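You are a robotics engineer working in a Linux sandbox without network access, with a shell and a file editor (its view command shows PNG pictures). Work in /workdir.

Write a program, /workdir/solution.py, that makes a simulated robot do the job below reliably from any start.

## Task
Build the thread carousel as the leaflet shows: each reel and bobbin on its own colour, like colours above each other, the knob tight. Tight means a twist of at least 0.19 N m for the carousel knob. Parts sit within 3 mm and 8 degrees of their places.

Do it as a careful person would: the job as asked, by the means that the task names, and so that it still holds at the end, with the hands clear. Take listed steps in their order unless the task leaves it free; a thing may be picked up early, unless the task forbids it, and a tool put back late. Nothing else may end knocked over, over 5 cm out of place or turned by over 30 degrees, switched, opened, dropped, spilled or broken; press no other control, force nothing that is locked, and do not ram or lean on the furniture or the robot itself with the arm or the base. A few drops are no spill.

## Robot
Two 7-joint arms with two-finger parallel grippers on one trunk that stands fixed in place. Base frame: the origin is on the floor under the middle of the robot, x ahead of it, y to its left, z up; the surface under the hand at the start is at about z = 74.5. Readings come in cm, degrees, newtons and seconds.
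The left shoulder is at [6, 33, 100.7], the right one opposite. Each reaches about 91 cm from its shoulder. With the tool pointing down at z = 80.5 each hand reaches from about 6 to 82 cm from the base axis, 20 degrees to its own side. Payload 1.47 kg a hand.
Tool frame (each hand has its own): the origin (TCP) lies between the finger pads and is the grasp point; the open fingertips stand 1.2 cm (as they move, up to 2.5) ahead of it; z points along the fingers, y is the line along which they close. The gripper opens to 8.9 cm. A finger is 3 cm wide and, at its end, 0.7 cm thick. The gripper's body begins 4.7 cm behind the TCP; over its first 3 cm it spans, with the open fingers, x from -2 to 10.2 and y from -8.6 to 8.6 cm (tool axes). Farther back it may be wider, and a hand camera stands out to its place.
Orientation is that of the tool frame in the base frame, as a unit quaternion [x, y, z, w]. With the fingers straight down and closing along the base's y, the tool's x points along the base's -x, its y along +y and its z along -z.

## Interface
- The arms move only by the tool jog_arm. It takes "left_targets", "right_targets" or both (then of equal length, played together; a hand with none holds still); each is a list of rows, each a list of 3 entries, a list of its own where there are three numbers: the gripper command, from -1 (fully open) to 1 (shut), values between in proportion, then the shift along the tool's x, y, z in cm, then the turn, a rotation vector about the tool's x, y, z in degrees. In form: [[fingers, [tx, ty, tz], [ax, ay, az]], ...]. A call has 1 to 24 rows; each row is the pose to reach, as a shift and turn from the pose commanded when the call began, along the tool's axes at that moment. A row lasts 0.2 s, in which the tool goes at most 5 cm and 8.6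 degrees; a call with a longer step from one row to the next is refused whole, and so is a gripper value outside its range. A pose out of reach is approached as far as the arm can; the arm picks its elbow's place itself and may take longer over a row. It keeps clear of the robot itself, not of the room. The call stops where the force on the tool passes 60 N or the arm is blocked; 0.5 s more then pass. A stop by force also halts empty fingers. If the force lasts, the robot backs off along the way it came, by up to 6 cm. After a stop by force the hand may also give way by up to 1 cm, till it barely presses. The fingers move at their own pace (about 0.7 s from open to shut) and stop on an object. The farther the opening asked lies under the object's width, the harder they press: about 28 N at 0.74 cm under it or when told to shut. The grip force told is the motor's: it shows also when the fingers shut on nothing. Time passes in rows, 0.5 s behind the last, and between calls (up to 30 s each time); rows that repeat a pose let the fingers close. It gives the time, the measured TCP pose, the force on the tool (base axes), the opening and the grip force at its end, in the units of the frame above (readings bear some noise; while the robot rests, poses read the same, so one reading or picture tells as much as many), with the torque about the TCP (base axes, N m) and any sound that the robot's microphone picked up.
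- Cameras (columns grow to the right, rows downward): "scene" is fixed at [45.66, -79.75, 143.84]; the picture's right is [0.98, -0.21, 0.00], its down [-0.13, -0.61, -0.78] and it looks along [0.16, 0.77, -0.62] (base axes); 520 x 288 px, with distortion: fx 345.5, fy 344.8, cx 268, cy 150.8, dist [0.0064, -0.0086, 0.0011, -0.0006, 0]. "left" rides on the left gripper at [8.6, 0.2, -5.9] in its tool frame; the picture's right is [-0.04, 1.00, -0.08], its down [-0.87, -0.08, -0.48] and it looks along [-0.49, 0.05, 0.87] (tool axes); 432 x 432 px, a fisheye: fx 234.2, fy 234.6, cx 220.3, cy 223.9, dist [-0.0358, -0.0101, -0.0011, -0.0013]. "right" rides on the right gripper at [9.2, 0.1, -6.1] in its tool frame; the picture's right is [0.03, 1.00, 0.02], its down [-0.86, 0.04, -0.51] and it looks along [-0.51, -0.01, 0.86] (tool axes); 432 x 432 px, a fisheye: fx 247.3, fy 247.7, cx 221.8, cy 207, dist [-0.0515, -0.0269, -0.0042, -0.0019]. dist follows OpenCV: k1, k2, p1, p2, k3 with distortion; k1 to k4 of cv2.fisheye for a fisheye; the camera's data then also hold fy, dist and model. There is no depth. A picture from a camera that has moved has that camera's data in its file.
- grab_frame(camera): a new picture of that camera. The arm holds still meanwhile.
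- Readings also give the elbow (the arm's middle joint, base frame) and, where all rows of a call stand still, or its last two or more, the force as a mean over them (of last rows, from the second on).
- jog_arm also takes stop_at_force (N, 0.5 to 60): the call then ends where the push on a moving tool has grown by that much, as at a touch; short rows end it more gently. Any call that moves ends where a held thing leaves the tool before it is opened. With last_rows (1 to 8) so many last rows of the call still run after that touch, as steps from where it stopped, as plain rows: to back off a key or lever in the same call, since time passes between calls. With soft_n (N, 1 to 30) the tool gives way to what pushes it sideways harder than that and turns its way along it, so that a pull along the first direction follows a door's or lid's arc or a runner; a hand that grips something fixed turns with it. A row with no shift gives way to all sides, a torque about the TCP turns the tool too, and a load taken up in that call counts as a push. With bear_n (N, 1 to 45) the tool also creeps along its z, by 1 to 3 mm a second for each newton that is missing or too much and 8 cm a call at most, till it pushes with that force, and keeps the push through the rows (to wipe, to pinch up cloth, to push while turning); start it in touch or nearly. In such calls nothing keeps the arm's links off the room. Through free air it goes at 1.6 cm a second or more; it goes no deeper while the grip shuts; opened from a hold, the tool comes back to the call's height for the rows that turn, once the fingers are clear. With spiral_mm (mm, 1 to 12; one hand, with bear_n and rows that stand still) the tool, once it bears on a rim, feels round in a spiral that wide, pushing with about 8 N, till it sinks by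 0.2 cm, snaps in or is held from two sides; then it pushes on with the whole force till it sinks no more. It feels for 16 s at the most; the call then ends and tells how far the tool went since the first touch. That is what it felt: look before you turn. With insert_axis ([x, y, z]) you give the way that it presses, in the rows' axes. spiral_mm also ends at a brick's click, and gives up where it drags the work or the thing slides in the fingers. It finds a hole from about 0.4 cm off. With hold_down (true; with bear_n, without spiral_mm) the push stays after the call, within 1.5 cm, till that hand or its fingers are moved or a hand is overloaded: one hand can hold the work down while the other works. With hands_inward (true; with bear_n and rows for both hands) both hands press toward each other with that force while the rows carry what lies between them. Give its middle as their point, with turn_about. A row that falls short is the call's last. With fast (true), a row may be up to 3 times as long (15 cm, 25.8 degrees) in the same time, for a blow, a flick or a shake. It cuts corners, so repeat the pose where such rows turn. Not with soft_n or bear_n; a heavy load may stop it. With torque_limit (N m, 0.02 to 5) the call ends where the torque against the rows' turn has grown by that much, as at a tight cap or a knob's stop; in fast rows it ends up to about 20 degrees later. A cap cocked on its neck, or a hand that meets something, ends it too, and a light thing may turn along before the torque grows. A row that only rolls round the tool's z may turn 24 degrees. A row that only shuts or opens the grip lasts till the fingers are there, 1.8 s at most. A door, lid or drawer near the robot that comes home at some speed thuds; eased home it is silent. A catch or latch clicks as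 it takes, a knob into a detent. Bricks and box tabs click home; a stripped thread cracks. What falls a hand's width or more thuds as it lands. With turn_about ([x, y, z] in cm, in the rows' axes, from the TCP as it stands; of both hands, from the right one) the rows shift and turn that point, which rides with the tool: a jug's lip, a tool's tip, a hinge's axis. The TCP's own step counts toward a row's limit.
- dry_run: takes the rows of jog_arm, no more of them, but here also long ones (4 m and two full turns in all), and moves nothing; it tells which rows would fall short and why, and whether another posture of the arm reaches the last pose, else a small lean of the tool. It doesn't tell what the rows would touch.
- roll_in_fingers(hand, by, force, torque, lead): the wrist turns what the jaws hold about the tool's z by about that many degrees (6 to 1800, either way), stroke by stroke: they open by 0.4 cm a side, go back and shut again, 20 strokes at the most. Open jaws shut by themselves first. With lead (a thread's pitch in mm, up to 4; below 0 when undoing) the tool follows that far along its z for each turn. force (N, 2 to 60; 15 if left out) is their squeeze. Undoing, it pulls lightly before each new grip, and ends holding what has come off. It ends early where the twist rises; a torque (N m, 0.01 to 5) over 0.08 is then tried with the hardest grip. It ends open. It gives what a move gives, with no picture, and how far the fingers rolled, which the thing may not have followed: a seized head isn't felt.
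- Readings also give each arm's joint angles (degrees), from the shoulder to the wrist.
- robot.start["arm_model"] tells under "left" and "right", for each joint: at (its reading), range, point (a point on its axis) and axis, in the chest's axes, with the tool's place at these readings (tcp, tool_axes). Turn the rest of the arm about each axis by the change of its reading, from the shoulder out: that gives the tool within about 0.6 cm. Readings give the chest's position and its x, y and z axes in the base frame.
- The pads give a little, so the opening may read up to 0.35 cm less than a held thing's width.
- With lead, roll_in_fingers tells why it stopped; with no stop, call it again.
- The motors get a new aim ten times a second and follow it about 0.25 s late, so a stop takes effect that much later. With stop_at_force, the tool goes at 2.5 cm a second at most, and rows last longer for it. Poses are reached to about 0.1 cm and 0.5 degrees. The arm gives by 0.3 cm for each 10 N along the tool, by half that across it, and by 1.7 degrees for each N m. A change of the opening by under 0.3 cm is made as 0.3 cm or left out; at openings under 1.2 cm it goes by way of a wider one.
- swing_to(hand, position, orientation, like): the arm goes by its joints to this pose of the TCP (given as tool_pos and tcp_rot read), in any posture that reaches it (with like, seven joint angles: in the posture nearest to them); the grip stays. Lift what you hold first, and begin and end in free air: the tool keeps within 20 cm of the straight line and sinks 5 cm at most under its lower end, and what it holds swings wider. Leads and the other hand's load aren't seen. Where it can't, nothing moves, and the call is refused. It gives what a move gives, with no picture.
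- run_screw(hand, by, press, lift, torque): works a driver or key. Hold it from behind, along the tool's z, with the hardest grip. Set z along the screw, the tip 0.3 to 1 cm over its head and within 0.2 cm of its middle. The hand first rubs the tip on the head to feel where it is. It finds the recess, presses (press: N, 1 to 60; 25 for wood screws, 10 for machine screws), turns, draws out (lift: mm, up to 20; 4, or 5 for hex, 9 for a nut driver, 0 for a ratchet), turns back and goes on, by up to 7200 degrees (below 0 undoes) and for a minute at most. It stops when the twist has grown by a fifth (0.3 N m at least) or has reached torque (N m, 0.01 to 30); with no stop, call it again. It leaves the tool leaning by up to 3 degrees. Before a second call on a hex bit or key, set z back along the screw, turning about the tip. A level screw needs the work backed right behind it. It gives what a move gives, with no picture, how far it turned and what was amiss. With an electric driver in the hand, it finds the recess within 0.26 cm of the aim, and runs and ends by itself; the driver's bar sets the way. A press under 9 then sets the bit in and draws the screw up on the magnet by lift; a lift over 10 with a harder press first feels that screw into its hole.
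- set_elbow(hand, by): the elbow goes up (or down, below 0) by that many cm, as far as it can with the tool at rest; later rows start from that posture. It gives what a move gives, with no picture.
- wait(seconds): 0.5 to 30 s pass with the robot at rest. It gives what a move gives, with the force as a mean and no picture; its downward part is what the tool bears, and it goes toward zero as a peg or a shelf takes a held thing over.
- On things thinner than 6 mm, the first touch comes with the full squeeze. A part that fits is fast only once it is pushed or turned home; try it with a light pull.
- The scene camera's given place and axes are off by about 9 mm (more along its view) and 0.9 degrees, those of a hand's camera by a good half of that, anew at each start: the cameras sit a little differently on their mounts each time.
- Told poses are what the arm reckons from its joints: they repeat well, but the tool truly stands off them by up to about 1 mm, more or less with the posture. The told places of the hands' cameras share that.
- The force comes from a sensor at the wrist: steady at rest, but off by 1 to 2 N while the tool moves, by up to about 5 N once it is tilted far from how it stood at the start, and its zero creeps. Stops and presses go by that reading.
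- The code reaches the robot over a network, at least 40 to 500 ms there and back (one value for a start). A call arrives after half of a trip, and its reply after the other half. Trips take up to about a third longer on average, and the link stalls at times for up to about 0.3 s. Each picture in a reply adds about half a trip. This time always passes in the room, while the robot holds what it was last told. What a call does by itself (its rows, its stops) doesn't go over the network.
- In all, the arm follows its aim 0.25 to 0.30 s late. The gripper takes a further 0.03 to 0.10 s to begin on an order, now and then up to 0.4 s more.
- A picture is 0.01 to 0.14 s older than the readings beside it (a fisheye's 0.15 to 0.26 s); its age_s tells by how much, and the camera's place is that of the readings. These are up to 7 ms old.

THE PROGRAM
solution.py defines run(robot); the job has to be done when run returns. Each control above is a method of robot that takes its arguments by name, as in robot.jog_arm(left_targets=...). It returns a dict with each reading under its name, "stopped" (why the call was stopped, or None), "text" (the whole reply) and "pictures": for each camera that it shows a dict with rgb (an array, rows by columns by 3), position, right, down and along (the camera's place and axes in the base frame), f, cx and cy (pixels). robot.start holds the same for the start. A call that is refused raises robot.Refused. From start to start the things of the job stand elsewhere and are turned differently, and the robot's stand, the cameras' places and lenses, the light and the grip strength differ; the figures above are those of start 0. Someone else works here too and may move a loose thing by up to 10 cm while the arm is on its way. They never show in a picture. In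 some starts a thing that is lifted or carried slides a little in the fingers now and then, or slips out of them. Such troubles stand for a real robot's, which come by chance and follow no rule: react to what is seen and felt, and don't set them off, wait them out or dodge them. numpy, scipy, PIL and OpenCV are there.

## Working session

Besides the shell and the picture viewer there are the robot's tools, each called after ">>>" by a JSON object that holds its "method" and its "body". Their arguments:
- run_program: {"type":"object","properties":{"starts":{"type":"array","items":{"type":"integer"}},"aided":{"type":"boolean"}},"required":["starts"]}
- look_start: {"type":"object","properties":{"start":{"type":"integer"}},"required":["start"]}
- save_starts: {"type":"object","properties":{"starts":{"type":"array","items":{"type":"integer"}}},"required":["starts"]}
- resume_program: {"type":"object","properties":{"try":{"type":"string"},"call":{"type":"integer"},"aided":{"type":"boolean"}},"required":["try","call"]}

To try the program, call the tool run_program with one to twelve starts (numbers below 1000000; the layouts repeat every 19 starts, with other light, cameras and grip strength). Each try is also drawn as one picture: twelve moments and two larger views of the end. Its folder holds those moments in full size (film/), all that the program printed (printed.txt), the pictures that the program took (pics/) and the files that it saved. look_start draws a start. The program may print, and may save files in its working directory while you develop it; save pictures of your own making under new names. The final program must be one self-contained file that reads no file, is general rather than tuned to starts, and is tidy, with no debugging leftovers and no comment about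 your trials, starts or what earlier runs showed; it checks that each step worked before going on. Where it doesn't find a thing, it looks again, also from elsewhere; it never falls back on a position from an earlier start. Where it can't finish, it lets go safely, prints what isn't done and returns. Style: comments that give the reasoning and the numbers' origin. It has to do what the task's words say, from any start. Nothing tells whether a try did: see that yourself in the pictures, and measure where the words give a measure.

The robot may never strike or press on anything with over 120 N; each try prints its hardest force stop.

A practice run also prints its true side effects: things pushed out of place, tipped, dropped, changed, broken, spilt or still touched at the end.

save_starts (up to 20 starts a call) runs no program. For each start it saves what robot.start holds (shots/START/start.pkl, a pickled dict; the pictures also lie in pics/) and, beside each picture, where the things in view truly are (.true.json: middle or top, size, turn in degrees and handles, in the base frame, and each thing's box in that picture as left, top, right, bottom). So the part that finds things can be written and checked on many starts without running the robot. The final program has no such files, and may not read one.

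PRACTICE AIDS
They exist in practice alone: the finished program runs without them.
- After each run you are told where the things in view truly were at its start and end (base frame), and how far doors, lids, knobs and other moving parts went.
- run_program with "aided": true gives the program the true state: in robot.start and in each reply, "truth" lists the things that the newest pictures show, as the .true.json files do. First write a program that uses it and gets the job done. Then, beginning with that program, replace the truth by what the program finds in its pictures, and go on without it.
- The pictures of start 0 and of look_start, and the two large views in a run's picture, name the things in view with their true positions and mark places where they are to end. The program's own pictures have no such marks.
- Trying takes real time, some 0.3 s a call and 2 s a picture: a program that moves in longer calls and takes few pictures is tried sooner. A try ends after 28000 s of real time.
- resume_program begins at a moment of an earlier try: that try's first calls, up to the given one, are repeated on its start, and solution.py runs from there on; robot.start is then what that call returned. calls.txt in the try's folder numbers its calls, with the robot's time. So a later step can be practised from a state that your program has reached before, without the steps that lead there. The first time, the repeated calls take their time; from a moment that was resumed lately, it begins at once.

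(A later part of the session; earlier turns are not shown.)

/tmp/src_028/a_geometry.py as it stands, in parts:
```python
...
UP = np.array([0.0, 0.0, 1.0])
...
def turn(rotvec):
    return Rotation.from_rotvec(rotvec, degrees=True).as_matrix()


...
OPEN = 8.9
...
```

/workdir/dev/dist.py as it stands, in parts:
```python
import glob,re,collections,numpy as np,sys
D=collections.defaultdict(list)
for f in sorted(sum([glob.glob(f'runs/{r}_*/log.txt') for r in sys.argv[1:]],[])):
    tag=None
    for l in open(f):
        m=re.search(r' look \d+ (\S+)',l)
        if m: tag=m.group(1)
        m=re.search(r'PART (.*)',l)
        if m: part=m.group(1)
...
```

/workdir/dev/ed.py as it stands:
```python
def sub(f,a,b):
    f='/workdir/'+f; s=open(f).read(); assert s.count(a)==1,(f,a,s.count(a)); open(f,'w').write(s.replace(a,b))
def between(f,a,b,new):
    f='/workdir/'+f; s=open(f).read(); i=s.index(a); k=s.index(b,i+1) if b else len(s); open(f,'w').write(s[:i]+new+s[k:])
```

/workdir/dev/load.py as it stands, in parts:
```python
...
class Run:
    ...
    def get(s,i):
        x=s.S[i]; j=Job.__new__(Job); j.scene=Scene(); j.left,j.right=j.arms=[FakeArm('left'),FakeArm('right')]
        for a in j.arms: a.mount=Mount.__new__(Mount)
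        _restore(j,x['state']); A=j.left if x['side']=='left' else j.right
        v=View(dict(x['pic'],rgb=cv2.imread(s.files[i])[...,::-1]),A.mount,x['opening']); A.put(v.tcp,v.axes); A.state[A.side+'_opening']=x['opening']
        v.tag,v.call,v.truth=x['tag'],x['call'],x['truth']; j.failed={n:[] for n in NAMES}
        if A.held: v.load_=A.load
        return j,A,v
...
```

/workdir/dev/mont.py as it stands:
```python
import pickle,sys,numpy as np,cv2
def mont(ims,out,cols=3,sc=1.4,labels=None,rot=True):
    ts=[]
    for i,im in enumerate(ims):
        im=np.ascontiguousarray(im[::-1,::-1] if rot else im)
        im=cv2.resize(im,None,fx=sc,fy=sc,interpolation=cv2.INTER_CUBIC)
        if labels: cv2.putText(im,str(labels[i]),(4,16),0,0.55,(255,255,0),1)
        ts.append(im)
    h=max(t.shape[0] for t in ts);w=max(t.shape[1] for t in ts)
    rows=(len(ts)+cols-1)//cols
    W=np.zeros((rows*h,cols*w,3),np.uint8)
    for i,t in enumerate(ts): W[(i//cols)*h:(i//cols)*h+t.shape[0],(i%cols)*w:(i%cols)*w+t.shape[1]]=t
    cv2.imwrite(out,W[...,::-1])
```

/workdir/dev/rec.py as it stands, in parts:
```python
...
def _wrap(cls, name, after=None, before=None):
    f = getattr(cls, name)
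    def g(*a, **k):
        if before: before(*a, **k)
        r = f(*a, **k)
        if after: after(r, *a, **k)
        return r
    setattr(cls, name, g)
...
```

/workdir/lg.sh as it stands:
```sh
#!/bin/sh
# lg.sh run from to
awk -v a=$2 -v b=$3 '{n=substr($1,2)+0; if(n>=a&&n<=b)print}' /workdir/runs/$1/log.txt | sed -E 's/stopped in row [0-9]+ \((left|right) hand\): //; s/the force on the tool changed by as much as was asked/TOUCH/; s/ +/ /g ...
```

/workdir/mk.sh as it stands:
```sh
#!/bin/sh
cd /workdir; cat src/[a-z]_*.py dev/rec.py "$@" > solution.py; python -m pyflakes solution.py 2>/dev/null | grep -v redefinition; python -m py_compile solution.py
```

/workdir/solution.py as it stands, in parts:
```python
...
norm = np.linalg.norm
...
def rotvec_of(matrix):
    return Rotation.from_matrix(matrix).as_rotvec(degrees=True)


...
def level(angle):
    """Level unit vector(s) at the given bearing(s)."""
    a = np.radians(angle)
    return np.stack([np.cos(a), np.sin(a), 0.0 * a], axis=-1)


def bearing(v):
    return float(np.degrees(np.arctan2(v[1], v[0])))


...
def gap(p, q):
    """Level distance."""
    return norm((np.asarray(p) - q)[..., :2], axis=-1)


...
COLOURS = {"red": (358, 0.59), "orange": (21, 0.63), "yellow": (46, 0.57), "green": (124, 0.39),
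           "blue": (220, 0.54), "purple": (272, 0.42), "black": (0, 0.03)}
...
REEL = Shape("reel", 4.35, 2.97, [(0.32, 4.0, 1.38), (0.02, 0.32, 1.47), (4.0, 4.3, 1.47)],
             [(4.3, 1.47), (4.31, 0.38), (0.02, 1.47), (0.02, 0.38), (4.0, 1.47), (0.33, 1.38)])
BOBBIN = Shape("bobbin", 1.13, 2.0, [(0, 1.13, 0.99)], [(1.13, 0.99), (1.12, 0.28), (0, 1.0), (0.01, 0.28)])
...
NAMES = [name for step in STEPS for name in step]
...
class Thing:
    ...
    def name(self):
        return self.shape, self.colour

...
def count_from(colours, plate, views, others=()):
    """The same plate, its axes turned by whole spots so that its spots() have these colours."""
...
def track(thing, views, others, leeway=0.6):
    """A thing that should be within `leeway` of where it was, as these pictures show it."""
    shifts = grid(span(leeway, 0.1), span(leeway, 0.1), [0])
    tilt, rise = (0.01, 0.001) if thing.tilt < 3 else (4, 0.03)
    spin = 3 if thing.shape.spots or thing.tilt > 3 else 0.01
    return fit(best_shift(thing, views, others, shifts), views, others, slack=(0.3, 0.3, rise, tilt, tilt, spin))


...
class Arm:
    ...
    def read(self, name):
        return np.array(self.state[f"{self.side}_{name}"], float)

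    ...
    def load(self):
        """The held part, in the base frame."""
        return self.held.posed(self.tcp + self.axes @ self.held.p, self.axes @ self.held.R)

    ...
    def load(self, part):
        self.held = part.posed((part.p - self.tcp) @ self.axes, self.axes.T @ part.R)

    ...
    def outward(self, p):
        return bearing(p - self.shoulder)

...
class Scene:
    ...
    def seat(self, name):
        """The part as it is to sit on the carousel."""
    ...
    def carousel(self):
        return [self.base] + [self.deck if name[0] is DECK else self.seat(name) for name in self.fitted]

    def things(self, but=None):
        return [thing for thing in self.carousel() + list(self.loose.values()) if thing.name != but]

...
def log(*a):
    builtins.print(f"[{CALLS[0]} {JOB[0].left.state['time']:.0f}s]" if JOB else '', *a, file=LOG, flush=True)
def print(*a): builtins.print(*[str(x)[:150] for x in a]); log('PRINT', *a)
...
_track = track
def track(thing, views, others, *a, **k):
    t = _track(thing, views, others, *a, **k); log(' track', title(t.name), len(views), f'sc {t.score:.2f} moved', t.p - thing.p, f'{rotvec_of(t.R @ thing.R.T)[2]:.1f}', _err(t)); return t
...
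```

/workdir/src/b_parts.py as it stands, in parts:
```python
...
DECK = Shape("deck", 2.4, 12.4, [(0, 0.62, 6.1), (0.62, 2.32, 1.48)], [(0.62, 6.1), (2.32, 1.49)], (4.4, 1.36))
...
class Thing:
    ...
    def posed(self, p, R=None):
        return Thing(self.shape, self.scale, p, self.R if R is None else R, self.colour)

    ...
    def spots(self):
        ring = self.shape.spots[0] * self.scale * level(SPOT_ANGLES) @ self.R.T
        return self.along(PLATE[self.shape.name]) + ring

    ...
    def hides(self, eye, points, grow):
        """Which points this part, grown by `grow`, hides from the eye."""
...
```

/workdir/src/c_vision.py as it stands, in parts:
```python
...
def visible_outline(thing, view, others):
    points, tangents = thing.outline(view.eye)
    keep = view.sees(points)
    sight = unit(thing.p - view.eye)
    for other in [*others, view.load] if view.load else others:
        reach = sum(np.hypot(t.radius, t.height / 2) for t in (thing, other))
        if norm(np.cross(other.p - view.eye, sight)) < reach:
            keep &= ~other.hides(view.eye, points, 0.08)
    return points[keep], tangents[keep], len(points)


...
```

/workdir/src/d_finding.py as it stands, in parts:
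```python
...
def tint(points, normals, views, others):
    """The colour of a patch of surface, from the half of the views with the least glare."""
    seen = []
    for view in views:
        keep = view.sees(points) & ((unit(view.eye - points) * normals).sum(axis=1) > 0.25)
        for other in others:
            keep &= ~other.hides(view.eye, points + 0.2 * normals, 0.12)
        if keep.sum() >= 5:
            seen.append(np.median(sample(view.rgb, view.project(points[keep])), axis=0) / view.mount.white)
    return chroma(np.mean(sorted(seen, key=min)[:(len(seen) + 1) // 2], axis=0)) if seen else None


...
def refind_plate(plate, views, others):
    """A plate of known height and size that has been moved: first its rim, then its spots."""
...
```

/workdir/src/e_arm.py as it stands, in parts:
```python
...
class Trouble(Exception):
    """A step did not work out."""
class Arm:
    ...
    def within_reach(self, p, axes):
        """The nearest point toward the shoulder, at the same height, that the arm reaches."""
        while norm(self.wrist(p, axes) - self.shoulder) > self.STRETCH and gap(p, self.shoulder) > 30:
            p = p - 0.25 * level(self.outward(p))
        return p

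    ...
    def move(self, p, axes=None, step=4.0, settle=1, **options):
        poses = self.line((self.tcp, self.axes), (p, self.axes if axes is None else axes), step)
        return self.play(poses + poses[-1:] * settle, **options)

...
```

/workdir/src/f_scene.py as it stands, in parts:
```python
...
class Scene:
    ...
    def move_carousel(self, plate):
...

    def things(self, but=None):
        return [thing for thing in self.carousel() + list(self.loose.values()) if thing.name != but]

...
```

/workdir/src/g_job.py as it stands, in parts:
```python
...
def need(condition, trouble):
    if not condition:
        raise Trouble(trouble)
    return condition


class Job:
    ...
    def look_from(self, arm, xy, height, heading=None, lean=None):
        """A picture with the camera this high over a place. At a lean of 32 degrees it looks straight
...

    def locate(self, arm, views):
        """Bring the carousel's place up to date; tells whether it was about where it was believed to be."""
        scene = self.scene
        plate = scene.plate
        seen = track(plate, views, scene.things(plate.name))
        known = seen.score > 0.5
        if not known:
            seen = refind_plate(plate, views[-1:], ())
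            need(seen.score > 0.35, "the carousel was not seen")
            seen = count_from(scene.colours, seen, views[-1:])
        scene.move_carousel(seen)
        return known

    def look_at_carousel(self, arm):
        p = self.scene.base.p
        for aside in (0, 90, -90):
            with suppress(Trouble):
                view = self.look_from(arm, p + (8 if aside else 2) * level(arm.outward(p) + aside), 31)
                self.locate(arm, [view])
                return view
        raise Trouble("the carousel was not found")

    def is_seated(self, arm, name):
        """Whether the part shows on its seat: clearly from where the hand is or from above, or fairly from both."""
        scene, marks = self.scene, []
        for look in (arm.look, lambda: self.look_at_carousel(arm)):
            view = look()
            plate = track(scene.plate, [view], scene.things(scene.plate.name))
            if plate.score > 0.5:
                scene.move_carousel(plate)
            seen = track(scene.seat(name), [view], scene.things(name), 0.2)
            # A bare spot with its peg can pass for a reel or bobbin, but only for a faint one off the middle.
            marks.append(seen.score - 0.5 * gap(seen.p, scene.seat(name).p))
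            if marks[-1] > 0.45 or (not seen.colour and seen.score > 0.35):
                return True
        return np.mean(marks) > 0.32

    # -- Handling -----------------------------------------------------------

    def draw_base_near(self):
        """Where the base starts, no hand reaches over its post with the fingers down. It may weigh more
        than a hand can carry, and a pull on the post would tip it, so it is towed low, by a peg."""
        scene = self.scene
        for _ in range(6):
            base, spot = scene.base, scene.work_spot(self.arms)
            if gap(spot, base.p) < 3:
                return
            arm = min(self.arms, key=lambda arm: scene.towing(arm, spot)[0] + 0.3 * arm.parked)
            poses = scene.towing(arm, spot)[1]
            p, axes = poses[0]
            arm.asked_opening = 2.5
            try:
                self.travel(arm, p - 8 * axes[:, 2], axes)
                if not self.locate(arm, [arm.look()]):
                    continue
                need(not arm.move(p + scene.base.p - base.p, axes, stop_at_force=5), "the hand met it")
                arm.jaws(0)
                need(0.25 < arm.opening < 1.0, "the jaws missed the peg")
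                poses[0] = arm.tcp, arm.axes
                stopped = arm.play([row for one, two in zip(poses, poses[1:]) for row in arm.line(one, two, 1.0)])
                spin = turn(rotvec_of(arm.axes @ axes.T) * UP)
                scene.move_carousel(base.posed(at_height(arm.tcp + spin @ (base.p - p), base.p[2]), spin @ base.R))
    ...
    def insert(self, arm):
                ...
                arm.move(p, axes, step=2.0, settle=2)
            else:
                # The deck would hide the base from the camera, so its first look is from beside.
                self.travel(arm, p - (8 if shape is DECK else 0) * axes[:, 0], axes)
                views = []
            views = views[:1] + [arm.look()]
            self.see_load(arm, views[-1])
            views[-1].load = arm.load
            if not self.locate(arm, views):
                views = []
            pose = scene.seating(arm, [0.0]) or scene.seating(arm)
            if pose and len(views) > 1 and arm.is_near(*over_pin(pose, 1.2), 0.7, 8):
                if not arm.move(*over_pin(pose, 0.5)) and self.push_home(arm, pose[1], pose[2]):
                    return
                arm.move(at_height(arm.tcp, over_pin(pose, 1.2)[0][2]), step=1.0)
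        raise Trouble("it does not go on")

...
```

```bash
cd /workdir && python - <<'E'
exec(open('/workdir/dev/ed.py').read())
sub('src/g_job.py','''    def look_at_carousel(self, arm):
        p = self.scene.base.p
        for aside in (0, 90, -90):
            with suppress(Trouble):
                view = self.look_from(arm, p + (8 if aside else 2) * level(arm.outward(p) + aside), 31)
''','''    def look_at_carousel(self, arm, p):
        """From high over this place and to one side: seen from right above, a bare spot is like a reel's end."""
        for aside in (90, -90, 180):
            with suppress(Trouble):
                view = self.look_from(arm, p + 8 * level(arm.outward(p) + arm.sign * aside), 31)
''')
sub('src/g_job.py','lambda: self.look_at_carousel(arm)):','lambda: self.look_at_carousel(arm, scene.seat(name).p)):')
sub('src/g_job.py','''            self.look_at_carousel(arm)
''','''            self.look_at_carousel(arm, scene.base.p)
''')
open('/workdir/final.py','w').write('''import glob
open("/workdir/solution.py","w").write("\\n\\n\\n".join(open(f).read().strip("\\n") for f in sorted(glob.glob("/workdir/src/[a-z]_*.py")))+"\\n")
''')
E
mv final.py dev/final.py; grep -n "look_at_carousel" src/*.py; python dev/final.py; diff dev/final_030.py solution.py; awk 'length>120' solution.py
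cat > dev/r4.py <<'E'

_is = Job.is_seated
def _both(self, arm, name):
    ok = _is(self, arm, name); S = self.scene
    view = self.look_at_carousel(arm, S.seat(name).p)
    for n in [name] + [n for n in NAMES if n[0] is name[0] and n != name and n not in S.fitted and gap(S.seat(n).p, view.eye) > 6.5]:
        t = _track(S.seat(n), [view], S.things(n), 0.2); log('MARK', n == name, n[0].name, f'{t.score - 0.5 * gap(t.p, S.seat(n).p):.2f} {t.score:.2f}')
    return ok
Job.is_seated = _both
E
./mk.sh dev/r4.py
```

```text
src/g_job.py:210:    def look_at_carousel(self, arm, p):
src/g_job.py:222:        for look in (arm.look, lambda: self.look_at_carousel(arm, scene.seat(name).p)):
src/g_job.py:264:            self.look_at_carousel(arm, scene.base.p)
699,701c699,701
< def resting_places(sweep, table, known, fallen):
<     """The levels that parts may rest on, each with its free cells and the score that a find there needs: the
<     table, a board and, for a part that has fallen, the base and the deck, which are full of round edges."""
---
> def resting_places(sweep, table, known, on_plates):
>     """The levels that parts may rest on, each with its free cells and the score that a find there needs:
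>     the table, a board and, if `on_plates` gives a score for them, the base and the deck."""
704c704
<         if fallen and plate.shape.spots:
---
>         if on_plates and plate.shape.spots:
708c708
<             places.append((floor, free, 0.55))
---
>             places.append((floor, free, on_plates))
1012,1013c1012,1013
<     def settled(self, thing, slant=8):
<         """A part that slants by less than this stands flat on its floor, whose height is known better than its own."""
---
>     def settled(self, thing):
>         """A part that hardly slants stands flat on its floor, whose height is known better than its own."""
1016c1016
<         if thing.tilt > slant:
---
>         if thing.tilt > 8:
1383c1383,1385
<         places = resting_places(sweep, scene.table, scene.things(), any(name in self.last_seen for name in wanted))
---
>         # What has fallen may lie on a plate. Those are full of round edges, so faint finds there come last.
>         scores = [0.38 if name in self.lost else 0.55 for name in wanted if name in self.last_seen]
>         places = resting_places(sweep, scene.table, scene.things(), min(scores, default=None))
1443,1445c1445,1447
<     def look_at_carousel(self, arm):
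<         p = self.scene.base.p
<         for aside in (0, 90, -90):
---
>     def look_at_carousel(self, arm, p):
>         """From high over this place and to one side: seen from right above, a bare spot is like a reel's end."""
>         for aside in (90, -90, 180):
1447c1449
<                 view = self.look_from(arm, p + (8 if aside else 2) * level(arm.outward(p) + aside), 31)
---
>                 view = self.look_from(arm, p + 8 * level(arm.outward(p) + arm.sign * aside), 31)
1453,1455c1455,1457
<         """Whether the part shows on its seat, from where the hand is or else from above."""
<         scene = self.scene
<         for look in (arm.look, lambda: self.look_at_carousel(arm)):
---
>         """Whether the part shows on its seat: clearly from where the hand is or from above, or fairly from both."""
>         scene, marks = self.scene, []
>         for look in (arm.look, lambda: self.look_at_carousel(arm, scene.seat(name).p)):
1460c1462,1465
<             if track(scene.seat(name), [view], scene.things(name), 0.2).score > 0.35:
---
>             seen = track(scene.seat(name), [view], scene.things(name), 0.2)
>             # A bare spot with its peg can pass for a reel or bobbin, but only for a faint one off the middle.
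>             marks.append(seen.score - 0.5 * gap(seen.p, scene.seat(name).p))
>             if marks[-1] > 0.45 or (not seen.colour and seen.score > 0.35):
1462c1467
<         return False
---
>         return np.mean(marks) > 0.32
1494c1499
<             self.look_at_carousel(arm)
---
>             self.look_at_carousel(arm, scene.base.p)
1512c1517,1518
<         if part.score < (0.3 if part.tilt < 40 else 0.2):
---
>         # A part that has toppled on the spot still matches in places, so a middling match earns one fresh search.
>         if part.score < (0.2 if part.tilt > 40 else 0.3 if name in self.last_seen else 0.4):
1581,1582c1587,1589
<         drop = part.surface()[:, 2].min() - scene.table
<         scene.loose[part.name] = scene.settled(part.posed(part.p - drop * UP), 35)
---
>         # Having dropped the last bit, it may not have landed as meant.
>         self.last_seen[part.name] = part.p
>         self.search(part.name)
```

View /workdir/dev/ends030.png

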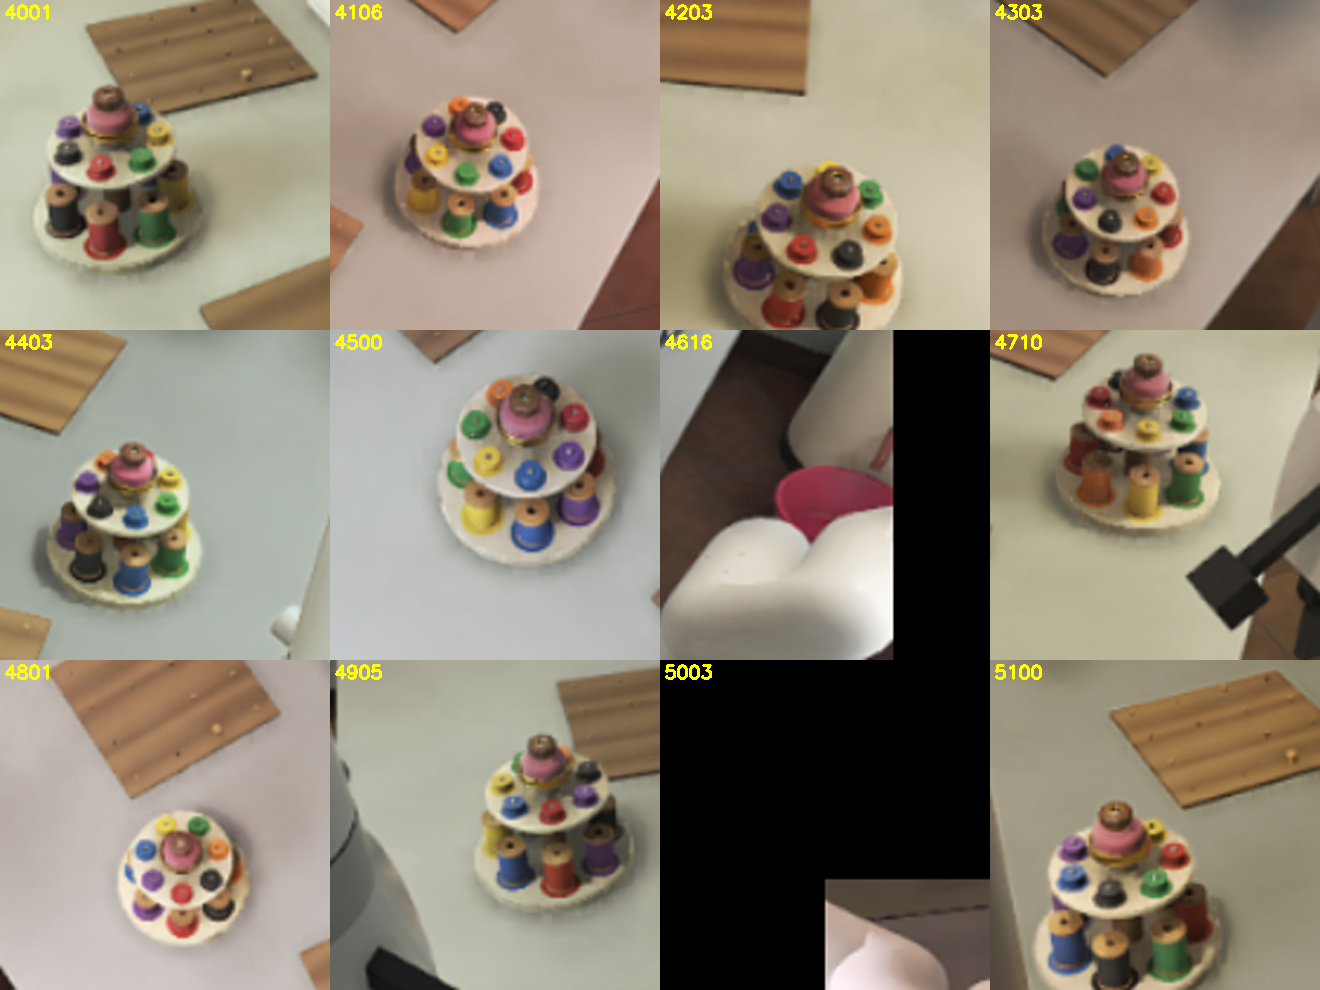

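```bash
cd /workdir && python - <<'E'
exec(open('/workdir/dev/ed.py').read())
sub('src/g_job.py','''        scene = self.scene
        arm.asked_opening = OPEN
''','''        scene = self.scene
        if arm.opening < OPEN - 1:      # the fingers rise from among the parts before they spread
            arm.move(arm.within_reach(arm.tcp + 5 * UP, arm.axes), settle=0)
        arm.asked_opening = OPEN
''')
E
./mk.sh dev/r4.py
```

```text
(no output)
```

>>> {"method": "run_program", "body": {"starts": [57,62], "aided": true}}

```text
start 57: the program ran to its end; ended at 1671 s after 865 calls; force stops 0; side effects: none; picture: runs/035_start57/film.png
truly, at the start (base frame, cm): carousel base middle [71.2, -4.5, 82.1], turned 126.0 degrees; orange cotton reel middle [64.2, 30.1, 77.5], turned -126.0 degrees; orange machine bobbin middle [48.4, 20.7, 75.1], turned 73.0 degrees; red cotton reel middle [66.1, 18.4, 77.5], turned 33.0 degrees; red machine bobbin middle [60.7, 30.4, 75.8], turned 63.0 degrees; yellow cotton reel middle [73.5, 34.7, 76.7], turned -5.0 degrees; yellow machine bobbin middle [60.4, 26.4, 75.8], turned -34.0 degrees; blue cotton reel middle [48.0, 32.9, 76.7], turned -106.0 degrees; blue machine bobbin middle [56.6, 19.2, 75.8], turned -161.0 degrees; green cotton reel middle [72.2, 27.0, 77.5], turned -97.0 degrees; green machine bobbin middle [53.2, 20.2, 75.8], turned 46.0 degrees; purple cotton reel middle [65.2, 24.3, 77.5], turned 108.0 degrees; purple machine bobbin middle [53.1, 14.6, 75.8], turned -17.0 degrees; black cotton reel middle [76.3, 28.5, 76.7], turned -175.0 degrees; black machine bobbin middle [53.5, 27.0, 75.8], turned -50.0 degrees; wooden spacer middle [74.1, 14.9, 79.0], turned 164.0 degrees
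truly, at the end (base frame, cm): carousel base middle [44.8, -3.2, 82.1], turned 110.0 degrees; orange cotton reel middle [50.1, -1.3, 78.2], turned -102.0 degrees; orange machine bobbin middle [48.4, 20.7, 75.1], turned 73.0 degrees; red cotton reel middle [46.6, 2.1, 78.2], turned 175.0 degrees; red machine bobbin middle [60.6, 30.3, 75.8], turned 63.0 degrees; yellow cotton reel middle [41.8, 1.5, 78.2], turned 127.0 degrees; yellow machine bobbin middle [60.3, 26.3, 75.8], turned -34.0 degrees; blue cotton reel middle [39.2, -2.6, 78.2], turned 132.0 degrees; blue machine bobbin middle [56.5, 19.1, 75.8], turned -161.0 degrees; green cotton reel middle [40.8, -7.2, 78.2], turned 105.0 degrees; green machine bobbin middle [53.1, 20.1, 75.8], turned 46.0 degrees; purple cotton reel middle [45.5, -8.8, 78.2], turned 87.0 degrees; purple machine bobbin middle [53.0, 14.6, 75.8], turned -17.0 degrees; black cotton reel middle [49.6, -6.1, 78.2], turned -145.0 degrees; black machine bobbin middle [53.4, 27.0, 75.8], turned -50.0 degrees; wooden spacer middle [44.8, -3.1, 79.8], turned 165.0 degrees
The deck: the carousel was not found
The deck: it was not found
The deck: it was not found
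The deck: it was not found
The deck: it was not found
The deck: it was not found
The deck: it was not found
The deck: it was not found
The deck: it was not found
The deck: it was not found
The deck: it was not found
The deck: it was not found
The deck: it was not found
The deck: it was not found
Stopped: the deck could not be fitted.
Not fitted: deck, red bobbin, orange bobbin, yellow bobbin, green bobbin, blue bobbin, purple bobbin, black bobbin, dish, cushion, knob.
real 1491 cpu 124

start 62: the program ran to its end; ended at 4001 s after 1223 calls; force stops 0; side effects: none; picture: runs/035_start62/film.png
truly, at the start (base frame, cm): carousel base middle [59.1, 3.7, 82.8], turned -96.0 degrees; orange cotton reel middle [72.8, 29.5, 78.3], turned 104.0 degrees; orange machine bobbin middle [47.5, 38.3, 76.0], turned -110.0 degrees; red cotton reel middle [66.7, 36.5, 78.3], turned -65.0 degrees; red machine bobbin middle [61.0, 31.5, 76.8], turned -171.0 degrees; yellow cotton reel middle [75.0, 20.2, 77.6], turned 99.0 degrees; yellow machine bobbin middle [59.0, 27.9, 76.8], turned 175.0 degrees; blue cotton reel middle [70.4, 40.5, 77.6], turned -108.0 degrees; blue machine bobbin middle [49.7, 16.8, 76.0], turned 105.0 degrees; green cotton reel middle [65.8, 24.5, 78.3], turned -96.0 degrees; green machine bobbin middle [53.7, 33.8, 76.8], turned -1.0 degrees; purple cotton reel middle [57.7, 38.1, 78.3], turned -106.0 degrees; purple machine bobbin middle [54.0, 38.0, 76.8], turned -155.0 degrees; black cotton reel middle [57.0, 24.1, 78.3], turned 8.0 degrees; black machine bobbin middle [51.8, 25.6, 76.8], turned -114.0 degrees; wooden spacer middle [62.6, 19.9, 79.9], turned -10.0 degrees
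truly, at the end (base frame, cm): carousel base middle [47.6, 1.3, 82.8], turned -67.0 degrees; orange cotton reel middle [42.7, -0.8, 79.1], turned 101.0 degrees; orange machine bobbin middle [47.5, 38.3, 76.0], turned -110.0 degrees; red cotton reel middle [46.2, -3.8, 79.1], turned -123.0 degrees; red machine bobbin middle [60.9, 31.5, 76.8], turned -171.0 degrees; yellow cotton reel middle [50.7, -3.0, 79.1], turned 153.0 degrees; yellow machine bobbin middle [59.0, 27.9, 76.8], turned 175.0 degrees; blue cotton reel middle [53.0, 1.1, 79.1], turned 4.0 degrees; blue machine bobbin middle [49.7, 16.8, 76.0], turned 105.0 degrees; green cotton reel middle [51.2, 5.3, 79.1], turned -50.0 degrees; green machine bobbin middle [53.7, 33.8, 76.8], turned -1.0 degrees; purple cotton reel middle [46.7, 6.6, 79.1], turned 3.0 degrees; purple machine bobbin middle [53.9, 38.0, 76.8], turned -155.0 degrees; black cotton reel middle [42.9, 3.9, 79.1], turned -153.0 degrees; black machine bobbin middle [51.7, 25.6, 76.8], turned -114.0 degrees; wooden spacer middle [47.6, 1.4, 80.6], turned -18.0 degrees
The deck: it does not go on
The deck: it does not go on
The deck: it does not go on
The deck: it does not go on
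The deck: it does not go on
The deck: it does not go on
The deck: it does not go on
The deck: it does not go on
The deck: it does not go on
The deck: it does not go on
The deck: it does not go on
The deck: it does not go on
The deck: it does not go on
The deck: it does not go on
Stopped: the deck could not be fitted.
Not fitted: deck, red bobbin, orange bobbin, yellow bobbin, green bobbin, blue bobbin, purple bobbin, black bobbin, dish, cushion, knob.
real 9208 cpu 108
```

```bash
cd /workdir; for s in 57 62; do n=$(grep -m1 "PART deck" runs/035_start$s/log.txt | sed -E 's/\[([0-9]+).*/\1/'); echo == $s $n; grep MARK runs/035_start$s/log.txt | awk '{print $4,$5,$6}' | sort | tr '\n' ';'; echo; if [ $s = 57 ]; then ./lg.sh 035_start$s $((n+9)) $((n+22)); else ./lg.sh 035_start$s $((n-5)) $((n+26)); fi | cut -c1-170; done
```

```text
== 57 211
False reel -0.03;False reel -0.05;False reel -0.05;False reel -0.06;False reel -0.07;False reel -0.07;False reel -0.07;False reel -0.08;False reel -0.13;False reel -0.17;False reel -0.18;False reel -0.19;False reel -0.21;False reel 0.01;False reel 0.07;True reel 0.44;True reel 0.48;True reel 0.49;True reel 0.50;True reel 0.53;True reel 0.56;True reel 0.58;True spacer 0.81;
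[220] r insert.move [44.78 -3.03 94.34] h-80 l1 w3.07 F [0.4 -0.5 -2.] Tz 0.02 
[221] look 84 insert<fit_part
[221] load sc 0.79 [0.03 0.05 2.31] at [44.76 -3.06 92.03] tilt 0.4
[221] track base 2 sc 0.76 moved [0. -0. 0.] -0.1 err [-0.04 0.05 -0.06] tilt 0.0/0
[222] r insert.move [44.81 -3.16 93.64] h-81 l1 w3.07 F [0.3 -0.6 -2.] Tz 0.02 
[223] r push_home.lower [44.82 -3.08 89.25] h-80 l0 w3.07 F [0.4 -0.6 -2.] 
[224] r push_home.lower [44.74 -3.08 87.1] h-80 l0 w3.07 F [0.4 -0.8 -0.7] TOUCH
[225] r let_go.jaws [44.74 -3.08 87.1] h-80 l0 w3.81 F [0.5 -0.6 -0.7] 
[226] r let_go.move [44.73 -3.1 91.14] h-81 l0 w3.81 F [0.6 -0.7 -0.9] 
[227] look 85 is_seated<_both
[227] track base 1 sc 0.39 moved [0.08 0.02 0.] -0.6 err [0.04 0.06 -0.06] tilt 0.0/0
[227] track deck 1 sc 0.85 moved [-0.02 0.06 0.] -0.4 at [44.74 -3.09 84.76] tilt 0.0
[228] r look_from.travel [44.63 -12.61 96.4] h28 l22 w3.81 F [0.4 -0.5 -0.8] Tz 0.05 
[229] look 86 look_from<look_at_carousel
[229] track base 1 sc 0.20 moved [0.02 -0.02 0.] 0.0 err [-0.03 0.03 -0.06] tilt 0.0/0
[229] track base 1 sc 0.28 moved [0.18 -0.13 -0.] -0.3 err [-1.57 2.82 -0.06] tilt 0.0/0
[230] r look_from.travel [36.06 -1.41 96.45] h47 l21 w3.81 F [0.5 -0.7 -0.9] Tz 0.05 
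[231] look 87 look_from<look_at_carousel
[231] track base 1 sc 0.23 moved [-0.02 0. 0.] 0.1 err [-0.07 0.05 -0.06] tilt 0.0/0
[231] track base 1 sc 0.28 moved [0.12 -0.07 0.] 0.0 err [2.18 -2.12 -0.06] tilt 0.0/0
[232] r look_from.travel [33.04 -12.74 97.44] h38 l13 w3.81 F [0.5 -0.6 -0.7] Tz 0.03 
[233] look 88 look_from<look_at_carousel
[233] track base 1 sc 0.23 moved [-0.01 -0.01 0.] 0.3 err [-0.05 0.03 -0.06] tilt 0.0/0
[233] track base 1 sc 0.29 moved [-0. -0.03 -0.] -0.2 err [2.55 2.51 -0.06] tilt 0.0/0
[233] PRINT The deck: the carousel was not found
== 62 213
False reel -0.05;False reel -0.05;False reel -0.06;False reel -0.09;False reel -0.09;False reel -0.15;False reel -0.15;False reel -0.16;False reel -0.16;False reel -0.19;False reel -0.21;False reel -0.23;False reel -0.24;False reel 0.00;False reel 0.03;False reel 0.03;False reel 0.10;True reel 0.56;True reel 0.60;True reel 0.60;True reel 0.61;True reel 0.63;True reel 0.65;True reel 0.70;True spacer 0.80;
[208] l push_home.press [50.91 -3.05 82.17] h-81 l5 w2.88 F [0.1 -0.4 0.1] bear_n=5 spiral_mm=3 the left tool went since the first touch: [0.01, 0.27, -1.35] | it sank an
[209] l let_go.jaws [50.91 -3.05 82.18] h-81 l5 w3.56 F [0.2 -0.3 -0.2] 
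[210] l let_go.move [50.92 -3.09 86.13] h-81 l5 w3.56 F [0.2 -0.1 -0.3] Tz 0.02 
[211] look 78 is_seated<_both
[211] track base 1 sc 0.67 moved [0. -0.03 0.] -0.0 err [0.11 -0.05 -0.03] tilt 0.0/0
[211] track yellow reel 1 sc 0.54 moved [0.07 0.05 0.] 0.0 err [0.1 0.06 -0.03] tilt 0.0/0
[212] l look_from.travel [51.73 6.26 96.83] h-31 l30 w3.56 F [-1.6 -0.3 -0.2] Tz 0.09 
[213] look 79 look_from<look_at_carousel
[213] track base 1 sc 0.47 moved [0.06 -0.04 0.] 0.2 err [0.16 -0.09 -0.03] tilt 0.0/0
[213] track base 1 sc 0.37 moved [-0.04 -0.05 0.] 0.4 err [0.17 -0.1 -0.03] tilt 0.0/0
[213] MARK True reel 0.65 0.71
[213] PART deck
[214] l travel.park [29.78 45.98 105.55] h28 l0 w3.56 F [0.1 -0.1 -0.2] 
[215] r pick.travel [72.85 -11.4 84.45] h143 l0 w4.84 F [0. -0.4 -0.3] 
[216] r pick.travel [72.83 -11.42 84.44] h143 l0 w4.84 F [0.1 0.1 -0.8] 
[217] look 80 pick<fit_part
[217] track deck 1 sc 0.93 moved [0.02 0.04 0.] -0.0 at [72.86 -11.38 77.43] tilt 0.0
[218] r pick.lower [72.89 -11.41 79.7] h142 l0 w4.84 F [0.1 -0.5 0.] Tz 0.02 
[219] look 81 pick<fit_part
[219] track deck 1 sc 0.78 moved [0. -0.02 0.] -0.1 at [72.87 -11.4 77.43] tilt 0.0
[219] track deck 2 sc 0.86 moved [0. -0.01 0.] -0.0 at [72.86 -11.39 77.43] tilt 0.0
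[220] r pick.jaws [72.89 -11.41 79.74] h142 l0 w2.96 F [-0.1 -0.4 0.] Tz 0.02 
[221] r insert.travel [45.53 -6.36 98.5] h75 l0 w2.96 F [0.2 -0.4 -1.3] 
[222] look 82 insert<fit_part
[222] load sc 0.74 [0.1 0.06 2.31] at [45.61 -6.29 96.19] tilt 0.5
[222] track base 1 sc 0.74 moved [-0.06 0.04 0.] -0.6 err [0.11 -0.06 -0.03] tilt 0.0/0
[223] r insert.move [47.53 1.41 94.75] h74 l1 w2.96 F [-0.1 -0.4 -1.4] 
[224] look 83 insert<fit_part
[224] load sc 0.76 [0.03 0.05 2.31] at [47.6 1.45 92.44] tilt 0.3
[224] track base 2 sc 0.73 moved [-0.01 -0. 0.] -0.0 err [0.1 -0.06 -0.03] tilt 0.0/0
[225] r insert.move [47.59 1.33 94.05] h74 l0 w2.96 F [-0.3 -0.3 -1.1] 
[226] r push_home.lower [47.54 1.42 89.57] h74 l1 w2.96 F [-0.2 0.1 -1.3] 
[227] r push_home.lower [47.54 1.35 89.42] h74 l1 w2.96 F [-0.2 -0.9 -1.] TOUCH
[228] r push_home.press [47.51 1.34 89.41] h74 l1 w2.96 F [-2.1 -2.7 4.2] bear_n=5 soft_n=2 
[229] r push_home.press [47.52 1.48 89.37] h73 l1 w2.96 F [-6.5 -4.1 5.5] Tz -0.02 bear_n=5 spiral_mm=3 the right tool went since the first touch: [0.01, 0.14, -0.04]
[230] r push_home.press [47.49 1.45 89.37] h73 l2 w2.96 F [-1.4 0.4 3.7] bear_n=5 soft_n=2 
[231] r push_home.press [47.41 1.42 89.34] h73 l4 w2.96 F [0.3 0.5 0.5] bear_n=5 spiral_mm=3 the right tool went since the first touch: [-0.12, -0.05, -0.01] | it sank an
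[232] r insert.move [47.35 1.37 94.74] h73 l3 w2.96 F [0.3 -0.4 -1.2] 
[233] r insert.move [47.56 1.47 94.77] h74 l0 w2.96 F [0.2 -0.3 -1.4] 
[234] look 84 insert<fit_part
[234] load sc 0.60 [0.08 0.06 2.31] at [47.64 1.55 92.46] tilt 1.2
[234] track base 2 sc 0.73 moved [0.01 0. 0.] -0.0 err [0.01 -0.06 -0.03] tilt 0.0/0
[235] r insert.move [47.52 1.28 93.97] h74 l2 w2.96 F [0. -0.2 -1.2] 
[236] r push_home.lower [47.55 1.34 89.48] h74 l2 w2.96 F [-0.2 -0.3 -0.7] Tz 0.02 
[237] r push_home.lower [47.56 1.36 89.37] h74 l2 w2.96 F [0.2 0.5 -0.2] TOUCH
[238] r push_home.press [47.57 1.36 89.37] h74 l2 w2.96 F [-2.2 0.2 4.7] bear_n=5 soft_n=2 
[239] r push_home.press [47.51 1.15 89.46] h74 l3 w2.96 F [-0.4 0.6 -0.8] bear_n=5 spiral_mm=3 the right tool went since the first touch: [-0.03, -0.22, 0.1] | it sank an
```

```bash
cd /workdir && python dev/final.py && python -m py_compile solution.py && cat > dev/t.py <<'E'
exec(open('/workdir/dev/load.py').read())
import multiprocessing as mp, collections
cv2.setNumThreads(1)
R=Run('035_start62')
print('believed base yaw, shots 77..81:',[round(bearing(R.S[i]['state']['base'][3][:,0]),1) for i in range(77,82)])
def one(d):
    R=Run(d.split('/')[1]); out=[]
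    for i,x in enumerate(R.S):
        st=x.get('state')
        if '035_' in d and i>79: break
        if not st or not st['base'] or not st['fitted']: continue
        kind='above' if x['tag'].startswith('look_from') and gap(np.array(x['pic']['position']),st['base'][2])<16 else 'insert' if x['tag'].startswith('insert') and i%3==0 else None
        if not kind: continue
        j,A,v=R.get(i); S=j.scene; P=S.plate
        if A.held: v.load=A.load
        p=track(P,[v],S.things(P.name))
        if p.score<.3: continue
        sh=BOBBIN if S.deck else REEL
        occ=[t for t in S.carousel() if t.name!=P.name and not t.colour]+([S.seat((sh,c)) for c in COLOURS] if any(n[0] is sh for n in S.fitted) else [])
        wrong=lambda q: norm(rotvec_of(q.R@p.R.T))>10
        out.append((P.shape.name,kind,p.score,wrong(count_from(S.colours,p,[v])),wrong(count_from(S.colours,p,[v],occ+([v.load] if v.load else []))),d[5:],i))
    return out
ds=sorted(glob.glob('runs/02[89]_*')+glob.glob('runs/03[15]_*'))
X=sum(mp.Pool(2).map(one,ds),[]); D=collections.defaultdict(list)
for x in X: D[x[:2]].append(x)
for k,v in D.items(): print(k,len(v),'score',np.percentile([x[2] for x in v],[0,1,10,50]).round(2),'wrong count plain',sum(x[3] for x in v),'with occluders',sum(x[4] for x in v),[x[5:] for x in v if x[4]][:4])
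E
python dev/t.py
```

```text
believed base yaw, shots 77..81: [152.4, 152.4, 152.3, -104.4, -104.4]
('base', 'insert') 145 score [0.64 0.66 0.77 0.89] wrong count plain 4 with occluders 0 []
('deck', 'insert') 160 score [0.67 0.72 0.79 0.86] wrong count plain 0 with occluders 0 []
('deck', 'above') 7 score [0.82 0.82 0.84 0.91] wrong count plain 0 with occluders 0 []
('base', 'above') 27 score [0.47 0.51 0.63 0.8 ] wrong count plain 0 with occluders 0 []
```

```bash
cd /workdir && python - <<'E'
exec(open('/workdir/dev/ed.py').read())
between('src/g_job.py','    def locate(self, arm, views):','    # -- Handling','''    def locate(self, views):
        """Bring the carousel's place up to date; tells whether it was about where it was believed to be."""
        scene = self.scene
        plate = scene.plate
        seen = track(plate, views, scene.things(plate.name))
        known = seen.score > 0.5
        if not known:
            found = refind_plate(plate, views[-1:], ())
            # One that merely shows badly is found no better anywhere else.
            known = seen.score > max(0.35, found.score - 0.05)
            if not known:
                need(found.score > 0.35, "the carousel was not seen")
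                seen = count_from(scene.colours, found, views[-1:], scene.covering(found))
        scene.move_carousel(seen)
        return known

    def look_down_on(self, arm, p, aside=90):
        """From high up and to one side, since from right above a bare spot is like a reel's end."""
        return self.look_from(arm, p + 8 * level(arm.outward(p) + arm.sign * aside), 31)

    def find_carousel(self, arm):
        for aside in (90, -90, 180):
            with suppress(Trouble):
                return self.locate([self.look_down_on(arm, self.scene.base.p, aside)])
        raise Trouble("the carousel was not found")

    def is_seated(self, arm, name):
        """Whether the part shows on its seat: clearly from where the hand is or from above, or fairly from both."""
        scene, marks = self.scene, []
        for look in (arm.look, lambda: self.look_down_on(arm, scene.seat(name).p)):
            view = look()
            plate = track(scene.plate, [view], scene.things(scene.plate.name))
            if plate.score > 0.5:
                scene.move_carousel(plate)
            seen = track(scene.seat(name), [view], scene.things(name), 0.2)
            # A bare spot with its peg can pass for a reel or bobbin, but only for a faint one off the middle.
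            marks.append(seen.score - 0.5 * gap(seen.p, scene.seat(name).p))
            if marks[-1] > 0.45 or (not seen.colour and seen.score > 0.35):
                return True
        return np.mean(marks) > 0.32

''')
sub('src/g_job.py','self.look_at_carousel(arm, scene.base.p)','self.find_carousel(arm)')
sub('src/g_job.py','self.locate(arm, [arm.look()])','self.locate([arm.look()])')
sub('src/g_job.py','self.locate(arm, views)','self.locate(views)')
sub('src/f_scene.py','''    def things(self, but=None):
''','''    def covering(self, plate):
        """What may hide the spots of the uppermost plate, were it there and turned by any number of spots."""
        shapes, spin = {shape for shape, _ in self.fitted} - {DECK}, plate.R @ self.plate.R.T
        seats = [self.seat(name) for name in NAMES if name[0] in shapes]
        return [seat.posed(plate.p + spin @ (seat.p - self.plate.p)) for seat in seats]

    def things(self, but=None):
''')
sub('src/d_finding.py','''        for other in others:
            keep &= ~other.hides(view.eye, points + 0.2 * normals, 0.12)''','''        for other in [*others, view.load] if view.load else others:
            keep &= ~other.hides(view.eye, points + 0.2 * normals, 0.12)''')
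E
grep -n "locate(\|look_at_carousel" src/*.py
cat > dev/t.py <<'E'
exec(open('/workdir/dev/load.py').read())
import multiprocessing as mp, collections
cv2.setNumThreads(1)
j,A,v=Run('035_start62').get(79); S=j.scene
f=refind_plate(S.plate,[v],()); print('plain',bearing(count_from(S.colours,f,[v]).R[:,0]),'covered',bearing(count_from(S.colours,f,[v],S.covering(f)).R[:,0]))
print(j.locate([v]),bearing(S.base.R[:,0]))
def one(d):
    R=Run(d.split('/')[1]); out=[]; rng=np.random.default_rng(len(R.S))
    for i,x in enumerate(R.S):
        if not (x['tag'].startswith('insert') and not R.S[i-1]['tag'].startswith('insert') and rng.random()<.3): continue
        j,A,v=R.get(i); S=j.scene; v.load=A.load
        p=track(S.plate,[v],S.things(S.plate.name))
        sh=rng.uniform(2,10)*level(rng.uniform(0,360)); sp=turn(rng.uniform(-40,40)*UP)
        S.base=S.base.posed(S.base.p+sh,sp@S.base.R)
        if S.deck: S.deck=S.deck.posed(S.deck.p+sh,sp@S.deck.R)
        try: k=j.locate([v]); r='kept' if k else 'ok' if gap(S.plate.p,p.p)<.5 and norm(rotvec_of(S.plate.R@p.R.T))<5 else 'miscount' if gap(S.plate.p,p.p)<.5 else 'misplaced'
        except Trouble: r='unseen'
        out.append((p.shape.name,r,d[5:],i,A.held.shape.name))
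    return out
X=sum(mp.Pool(2).map(one,sorted(glob.glob('runs/02[89]_*'))),[])
print(collections.Counter(x[:2] for x in X)); print([x for x in X if x[1]!='ok'][:14])
E
time python dev/t.py
```

```text
src/g_job.py:199:    def locate(self, views):
src/g_job.py:222:                return self.locate([self.look_down_on(arm, self.scene.base.p, aside)])
src/g_job.py:256:                if not self.locate([arm.look()]):
src/g_job.py:384:            if not self.locate(views):
plain -104.37466427977157 covered 152.7681928630355
True 152.5423373988852
Counter({('deck', 'ok'): 67, ('base', 'ok'): 61, ('base', 'unseen'): 1})
[('base', 'unseen', '028_start61', 80, 'reel')]
real	0m22.515s
user	0m41.851s
sys	0m0.943s
```

```bash
cd /workdir && sed -i 's/self.look_at_carousel(arm, S.seat(name).p)/self.look_down_on(arm, S.seat(name).p)/' dev/r4.py && cat >> dev/r4.py <<'E'
_N = [0]
def _limit(job):
    _N[0] += 1
    if _N[0] == 6: raise Trouble('too many troubles')
_wrap(Job, 'recover', before=_limit)
E
./mk.sh dev/r4.py
```

```text
(no output)
```

>>> {"method": "run_program", "body": {"starts": [57,62], "aided": true}}

```text
start 57: the program ran to its end; ended at 1004 s after 402 calls; force stops 0; side effects: none; picture: runs/036_start57/film.png
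truly, at the start (base frame, cm): carousel base middle [71.2, -4.5, 82.1], turned 126.0 degrees; orange cotton reel middle [64.2, 30.1, 77.5], turned -126.0 degrees; orange machine bobbin middle [48.4, 20.7, 75.1], turned 73.0 degrees; red cotton reel middle [66.1, 18.4, 77.5], turned 33.0 degrees; red machine bobbin middle [60.7, 30.4, 75.8], turned 63.0 degrees; yellow cotton reel middle [73.5, 34.7, 76.7], turned -5.0 degrees; yellow machine bobbin middle [60.4, 26.4, 75.8], turned -34.0 degrees; blue cotton reel middle [48.0, 32.9, 76.7], turned -106.0 degrees; blue machine bobbin middle [56.6, 19.2, 75.8], turned -161.0 degrees; green cotton reel middle [72.2, 27.0, 77.5], turned -97.0 degrees; green machine bobbin middle [53.2, 20.2, 75.8], turned 46.0 degrees; purple cotton reel middle [65.2, 24.3, 77.5], turned 108.0 degrees; purple machine bobbin middle [53.1, 14.6, 75.8], turned -17.0 degrees; black cotton reel middle [76.3, 28.5, 76.7], turned -175.0 degrees; black machine bobbin middle [53.5, 27.0, 75.8], turned -50.0 degrees; wooden spacer middle [74.1, 14.9, 79.0], turned 164.0 degrees
truly, at the end (base frame, cm): carousel base middle [40.2, 4.6, 82.1], turned 105.0 degrees; orange cotton reel middle [45.7, 6.1, 78.2], turned -114.0 degrees; orange machine bobbin middle [44.4, 5.7, 84.8], turned 72.0 degrees; red cotton reel middle [42.5, 9.8, 78.2], turned 96.0 degrees; red machine bobbin middle [41.9, 8.6, 84.8], turned 97.0 degrees; yellow cotton reel middle [37.6, 9.6, 78.2], turned 124.0 degrees; yellow machine bobbin middle [38.2, 8.5, 84.8], turned 124.0 degrees; blue cotton reel middle [34.7, 5.7, 78.2], turned 125.0 degrees; blue machine bobbin middle [35.9, 5.5, 84.8], turned -7.0 degrees; green cotton reel middle [35.9, 0.9, 78.2], turned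 162.0 degrees; green machine bobbin middle [36.8, 1.8, 84.8], turned 174.0 degrees; purple cotton reel middle [40.4, -0.9, 78.2], turned 19.0 degrees; purple machine bobbin middle [40.3, 0.2, 84.8], turned -122.0 degrees; black cotton reel middle [44.8, 1.3, 78.2], turned -157.0 degrees; black machine bobbin middle [43.7, 2.0, 84.8], turned -41.0 degrees; wooden spacer middle [40.2, 4.6, 79.8], turned 165.0 degrees
The carousel is built.
real 1634 cpu 92

start 62: the program ran to its end; ended at 999 s after 401 calls; force stops 0; side effects: none; picture: runs/036_start62/film.png
truly, at the start (base frame, cm): carousel base middle [59.1, 3.7, 82.8], turned -96.0 degrees; orange cotton reel middle [72.8, 29.5, 78.3], turned 104.0 degrees; orange machine bobbin middle [47.5, 38.3, 76.0], turned -110.0 degrees; red cotton reel middle [66.7, 36.5, 78.3], turned -65.0 degrees; red machine bobbin middle [61.0, 31.5, 76.8], turned -171.0 degrees; yellow cotton reel middle [75.0, 20.2, 77.6], turned 99.0 degrees; yellow machine bobbin middle [59.0, 27.9, 76.8], turned 175.0 degrees; blue cotton reel middle [70.4, 40.5, 77.6], turned -108.0 degrees; blue machine bobbin middle [49.7, 16.8, 76.0], turned 105.0 degrees; green cotton reel middle [65.8, 24.5, 78.3], turned -96.0 degrees; green machine bobbin middle [53.7, 33.8, 76.8], turned -1.0 degrees; purple cotton reel middle [57.7, 38.1, 78.3], turned -106.0 degrees; purple machine bobbin middle [54.0, 38.0, 76.8], turned -155.0 degrees; black cotton reel middle [57.0, 24.1, 78.3], turned 8.0 degrees; black machine bobbin middle [51.8, 25.6, 76.8], turned -114.0 degrees; wooden spacer middle [62.6, 19.9, 79.9], turned -10.0 degrees
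truly, at the end (base frame, cm): carousel base middle [47.6, 1.3, 82.8], turned -67.0 degrees; orange cotton reel middle [42.6, -0.8, 79.1], turned 103.0 degrees; orange machine bobbin middle [43.7, -0.3, 85.4], turned 70.0 degrees; red cotton reel middle [46.1, -3.9, 79.1], turned -121.0 degrees; red machine bobbin middle [46.5, -2.8, 85.4], turned 138.0 degrees; yellow cotton reel middle [50.8, -3.2, 79.1], turned 154.0 degrees; yellow machine bobbin middle [50.1, -2.1, 85.4], turned 110.0 degrees; blue cotton reel middle [53.1, 0.9, 79.1], turned 4.0 degrees; blue machine bobbin middle [51.9, 1.2, 85.4], turned 95.0 degrees; green cotton reel middle [51.2, 5.3, 79.1], turned -47.0 degrees; green machine bobbin middle [50.4, 4.5, 85.4], turned 84.0 degrees; purple cotton reel middle [46.7, 6.5, 79.1], turned 3.0 degrees; purple machine bobbin middle [46.8, 5.5, 85.4], turned -98.0 degrees; black cotton reel middle [42.9, 3.8, 79.1], turned -156.0 degrees; black machine bobbin middle [43.9, 3.4, 85.4], turned -30.0 degrees; wooden spacer middle [47.6, 1.3, 80.6], turned -19.0 degrees
The carousel is built.
real 1785 cpu 79
```

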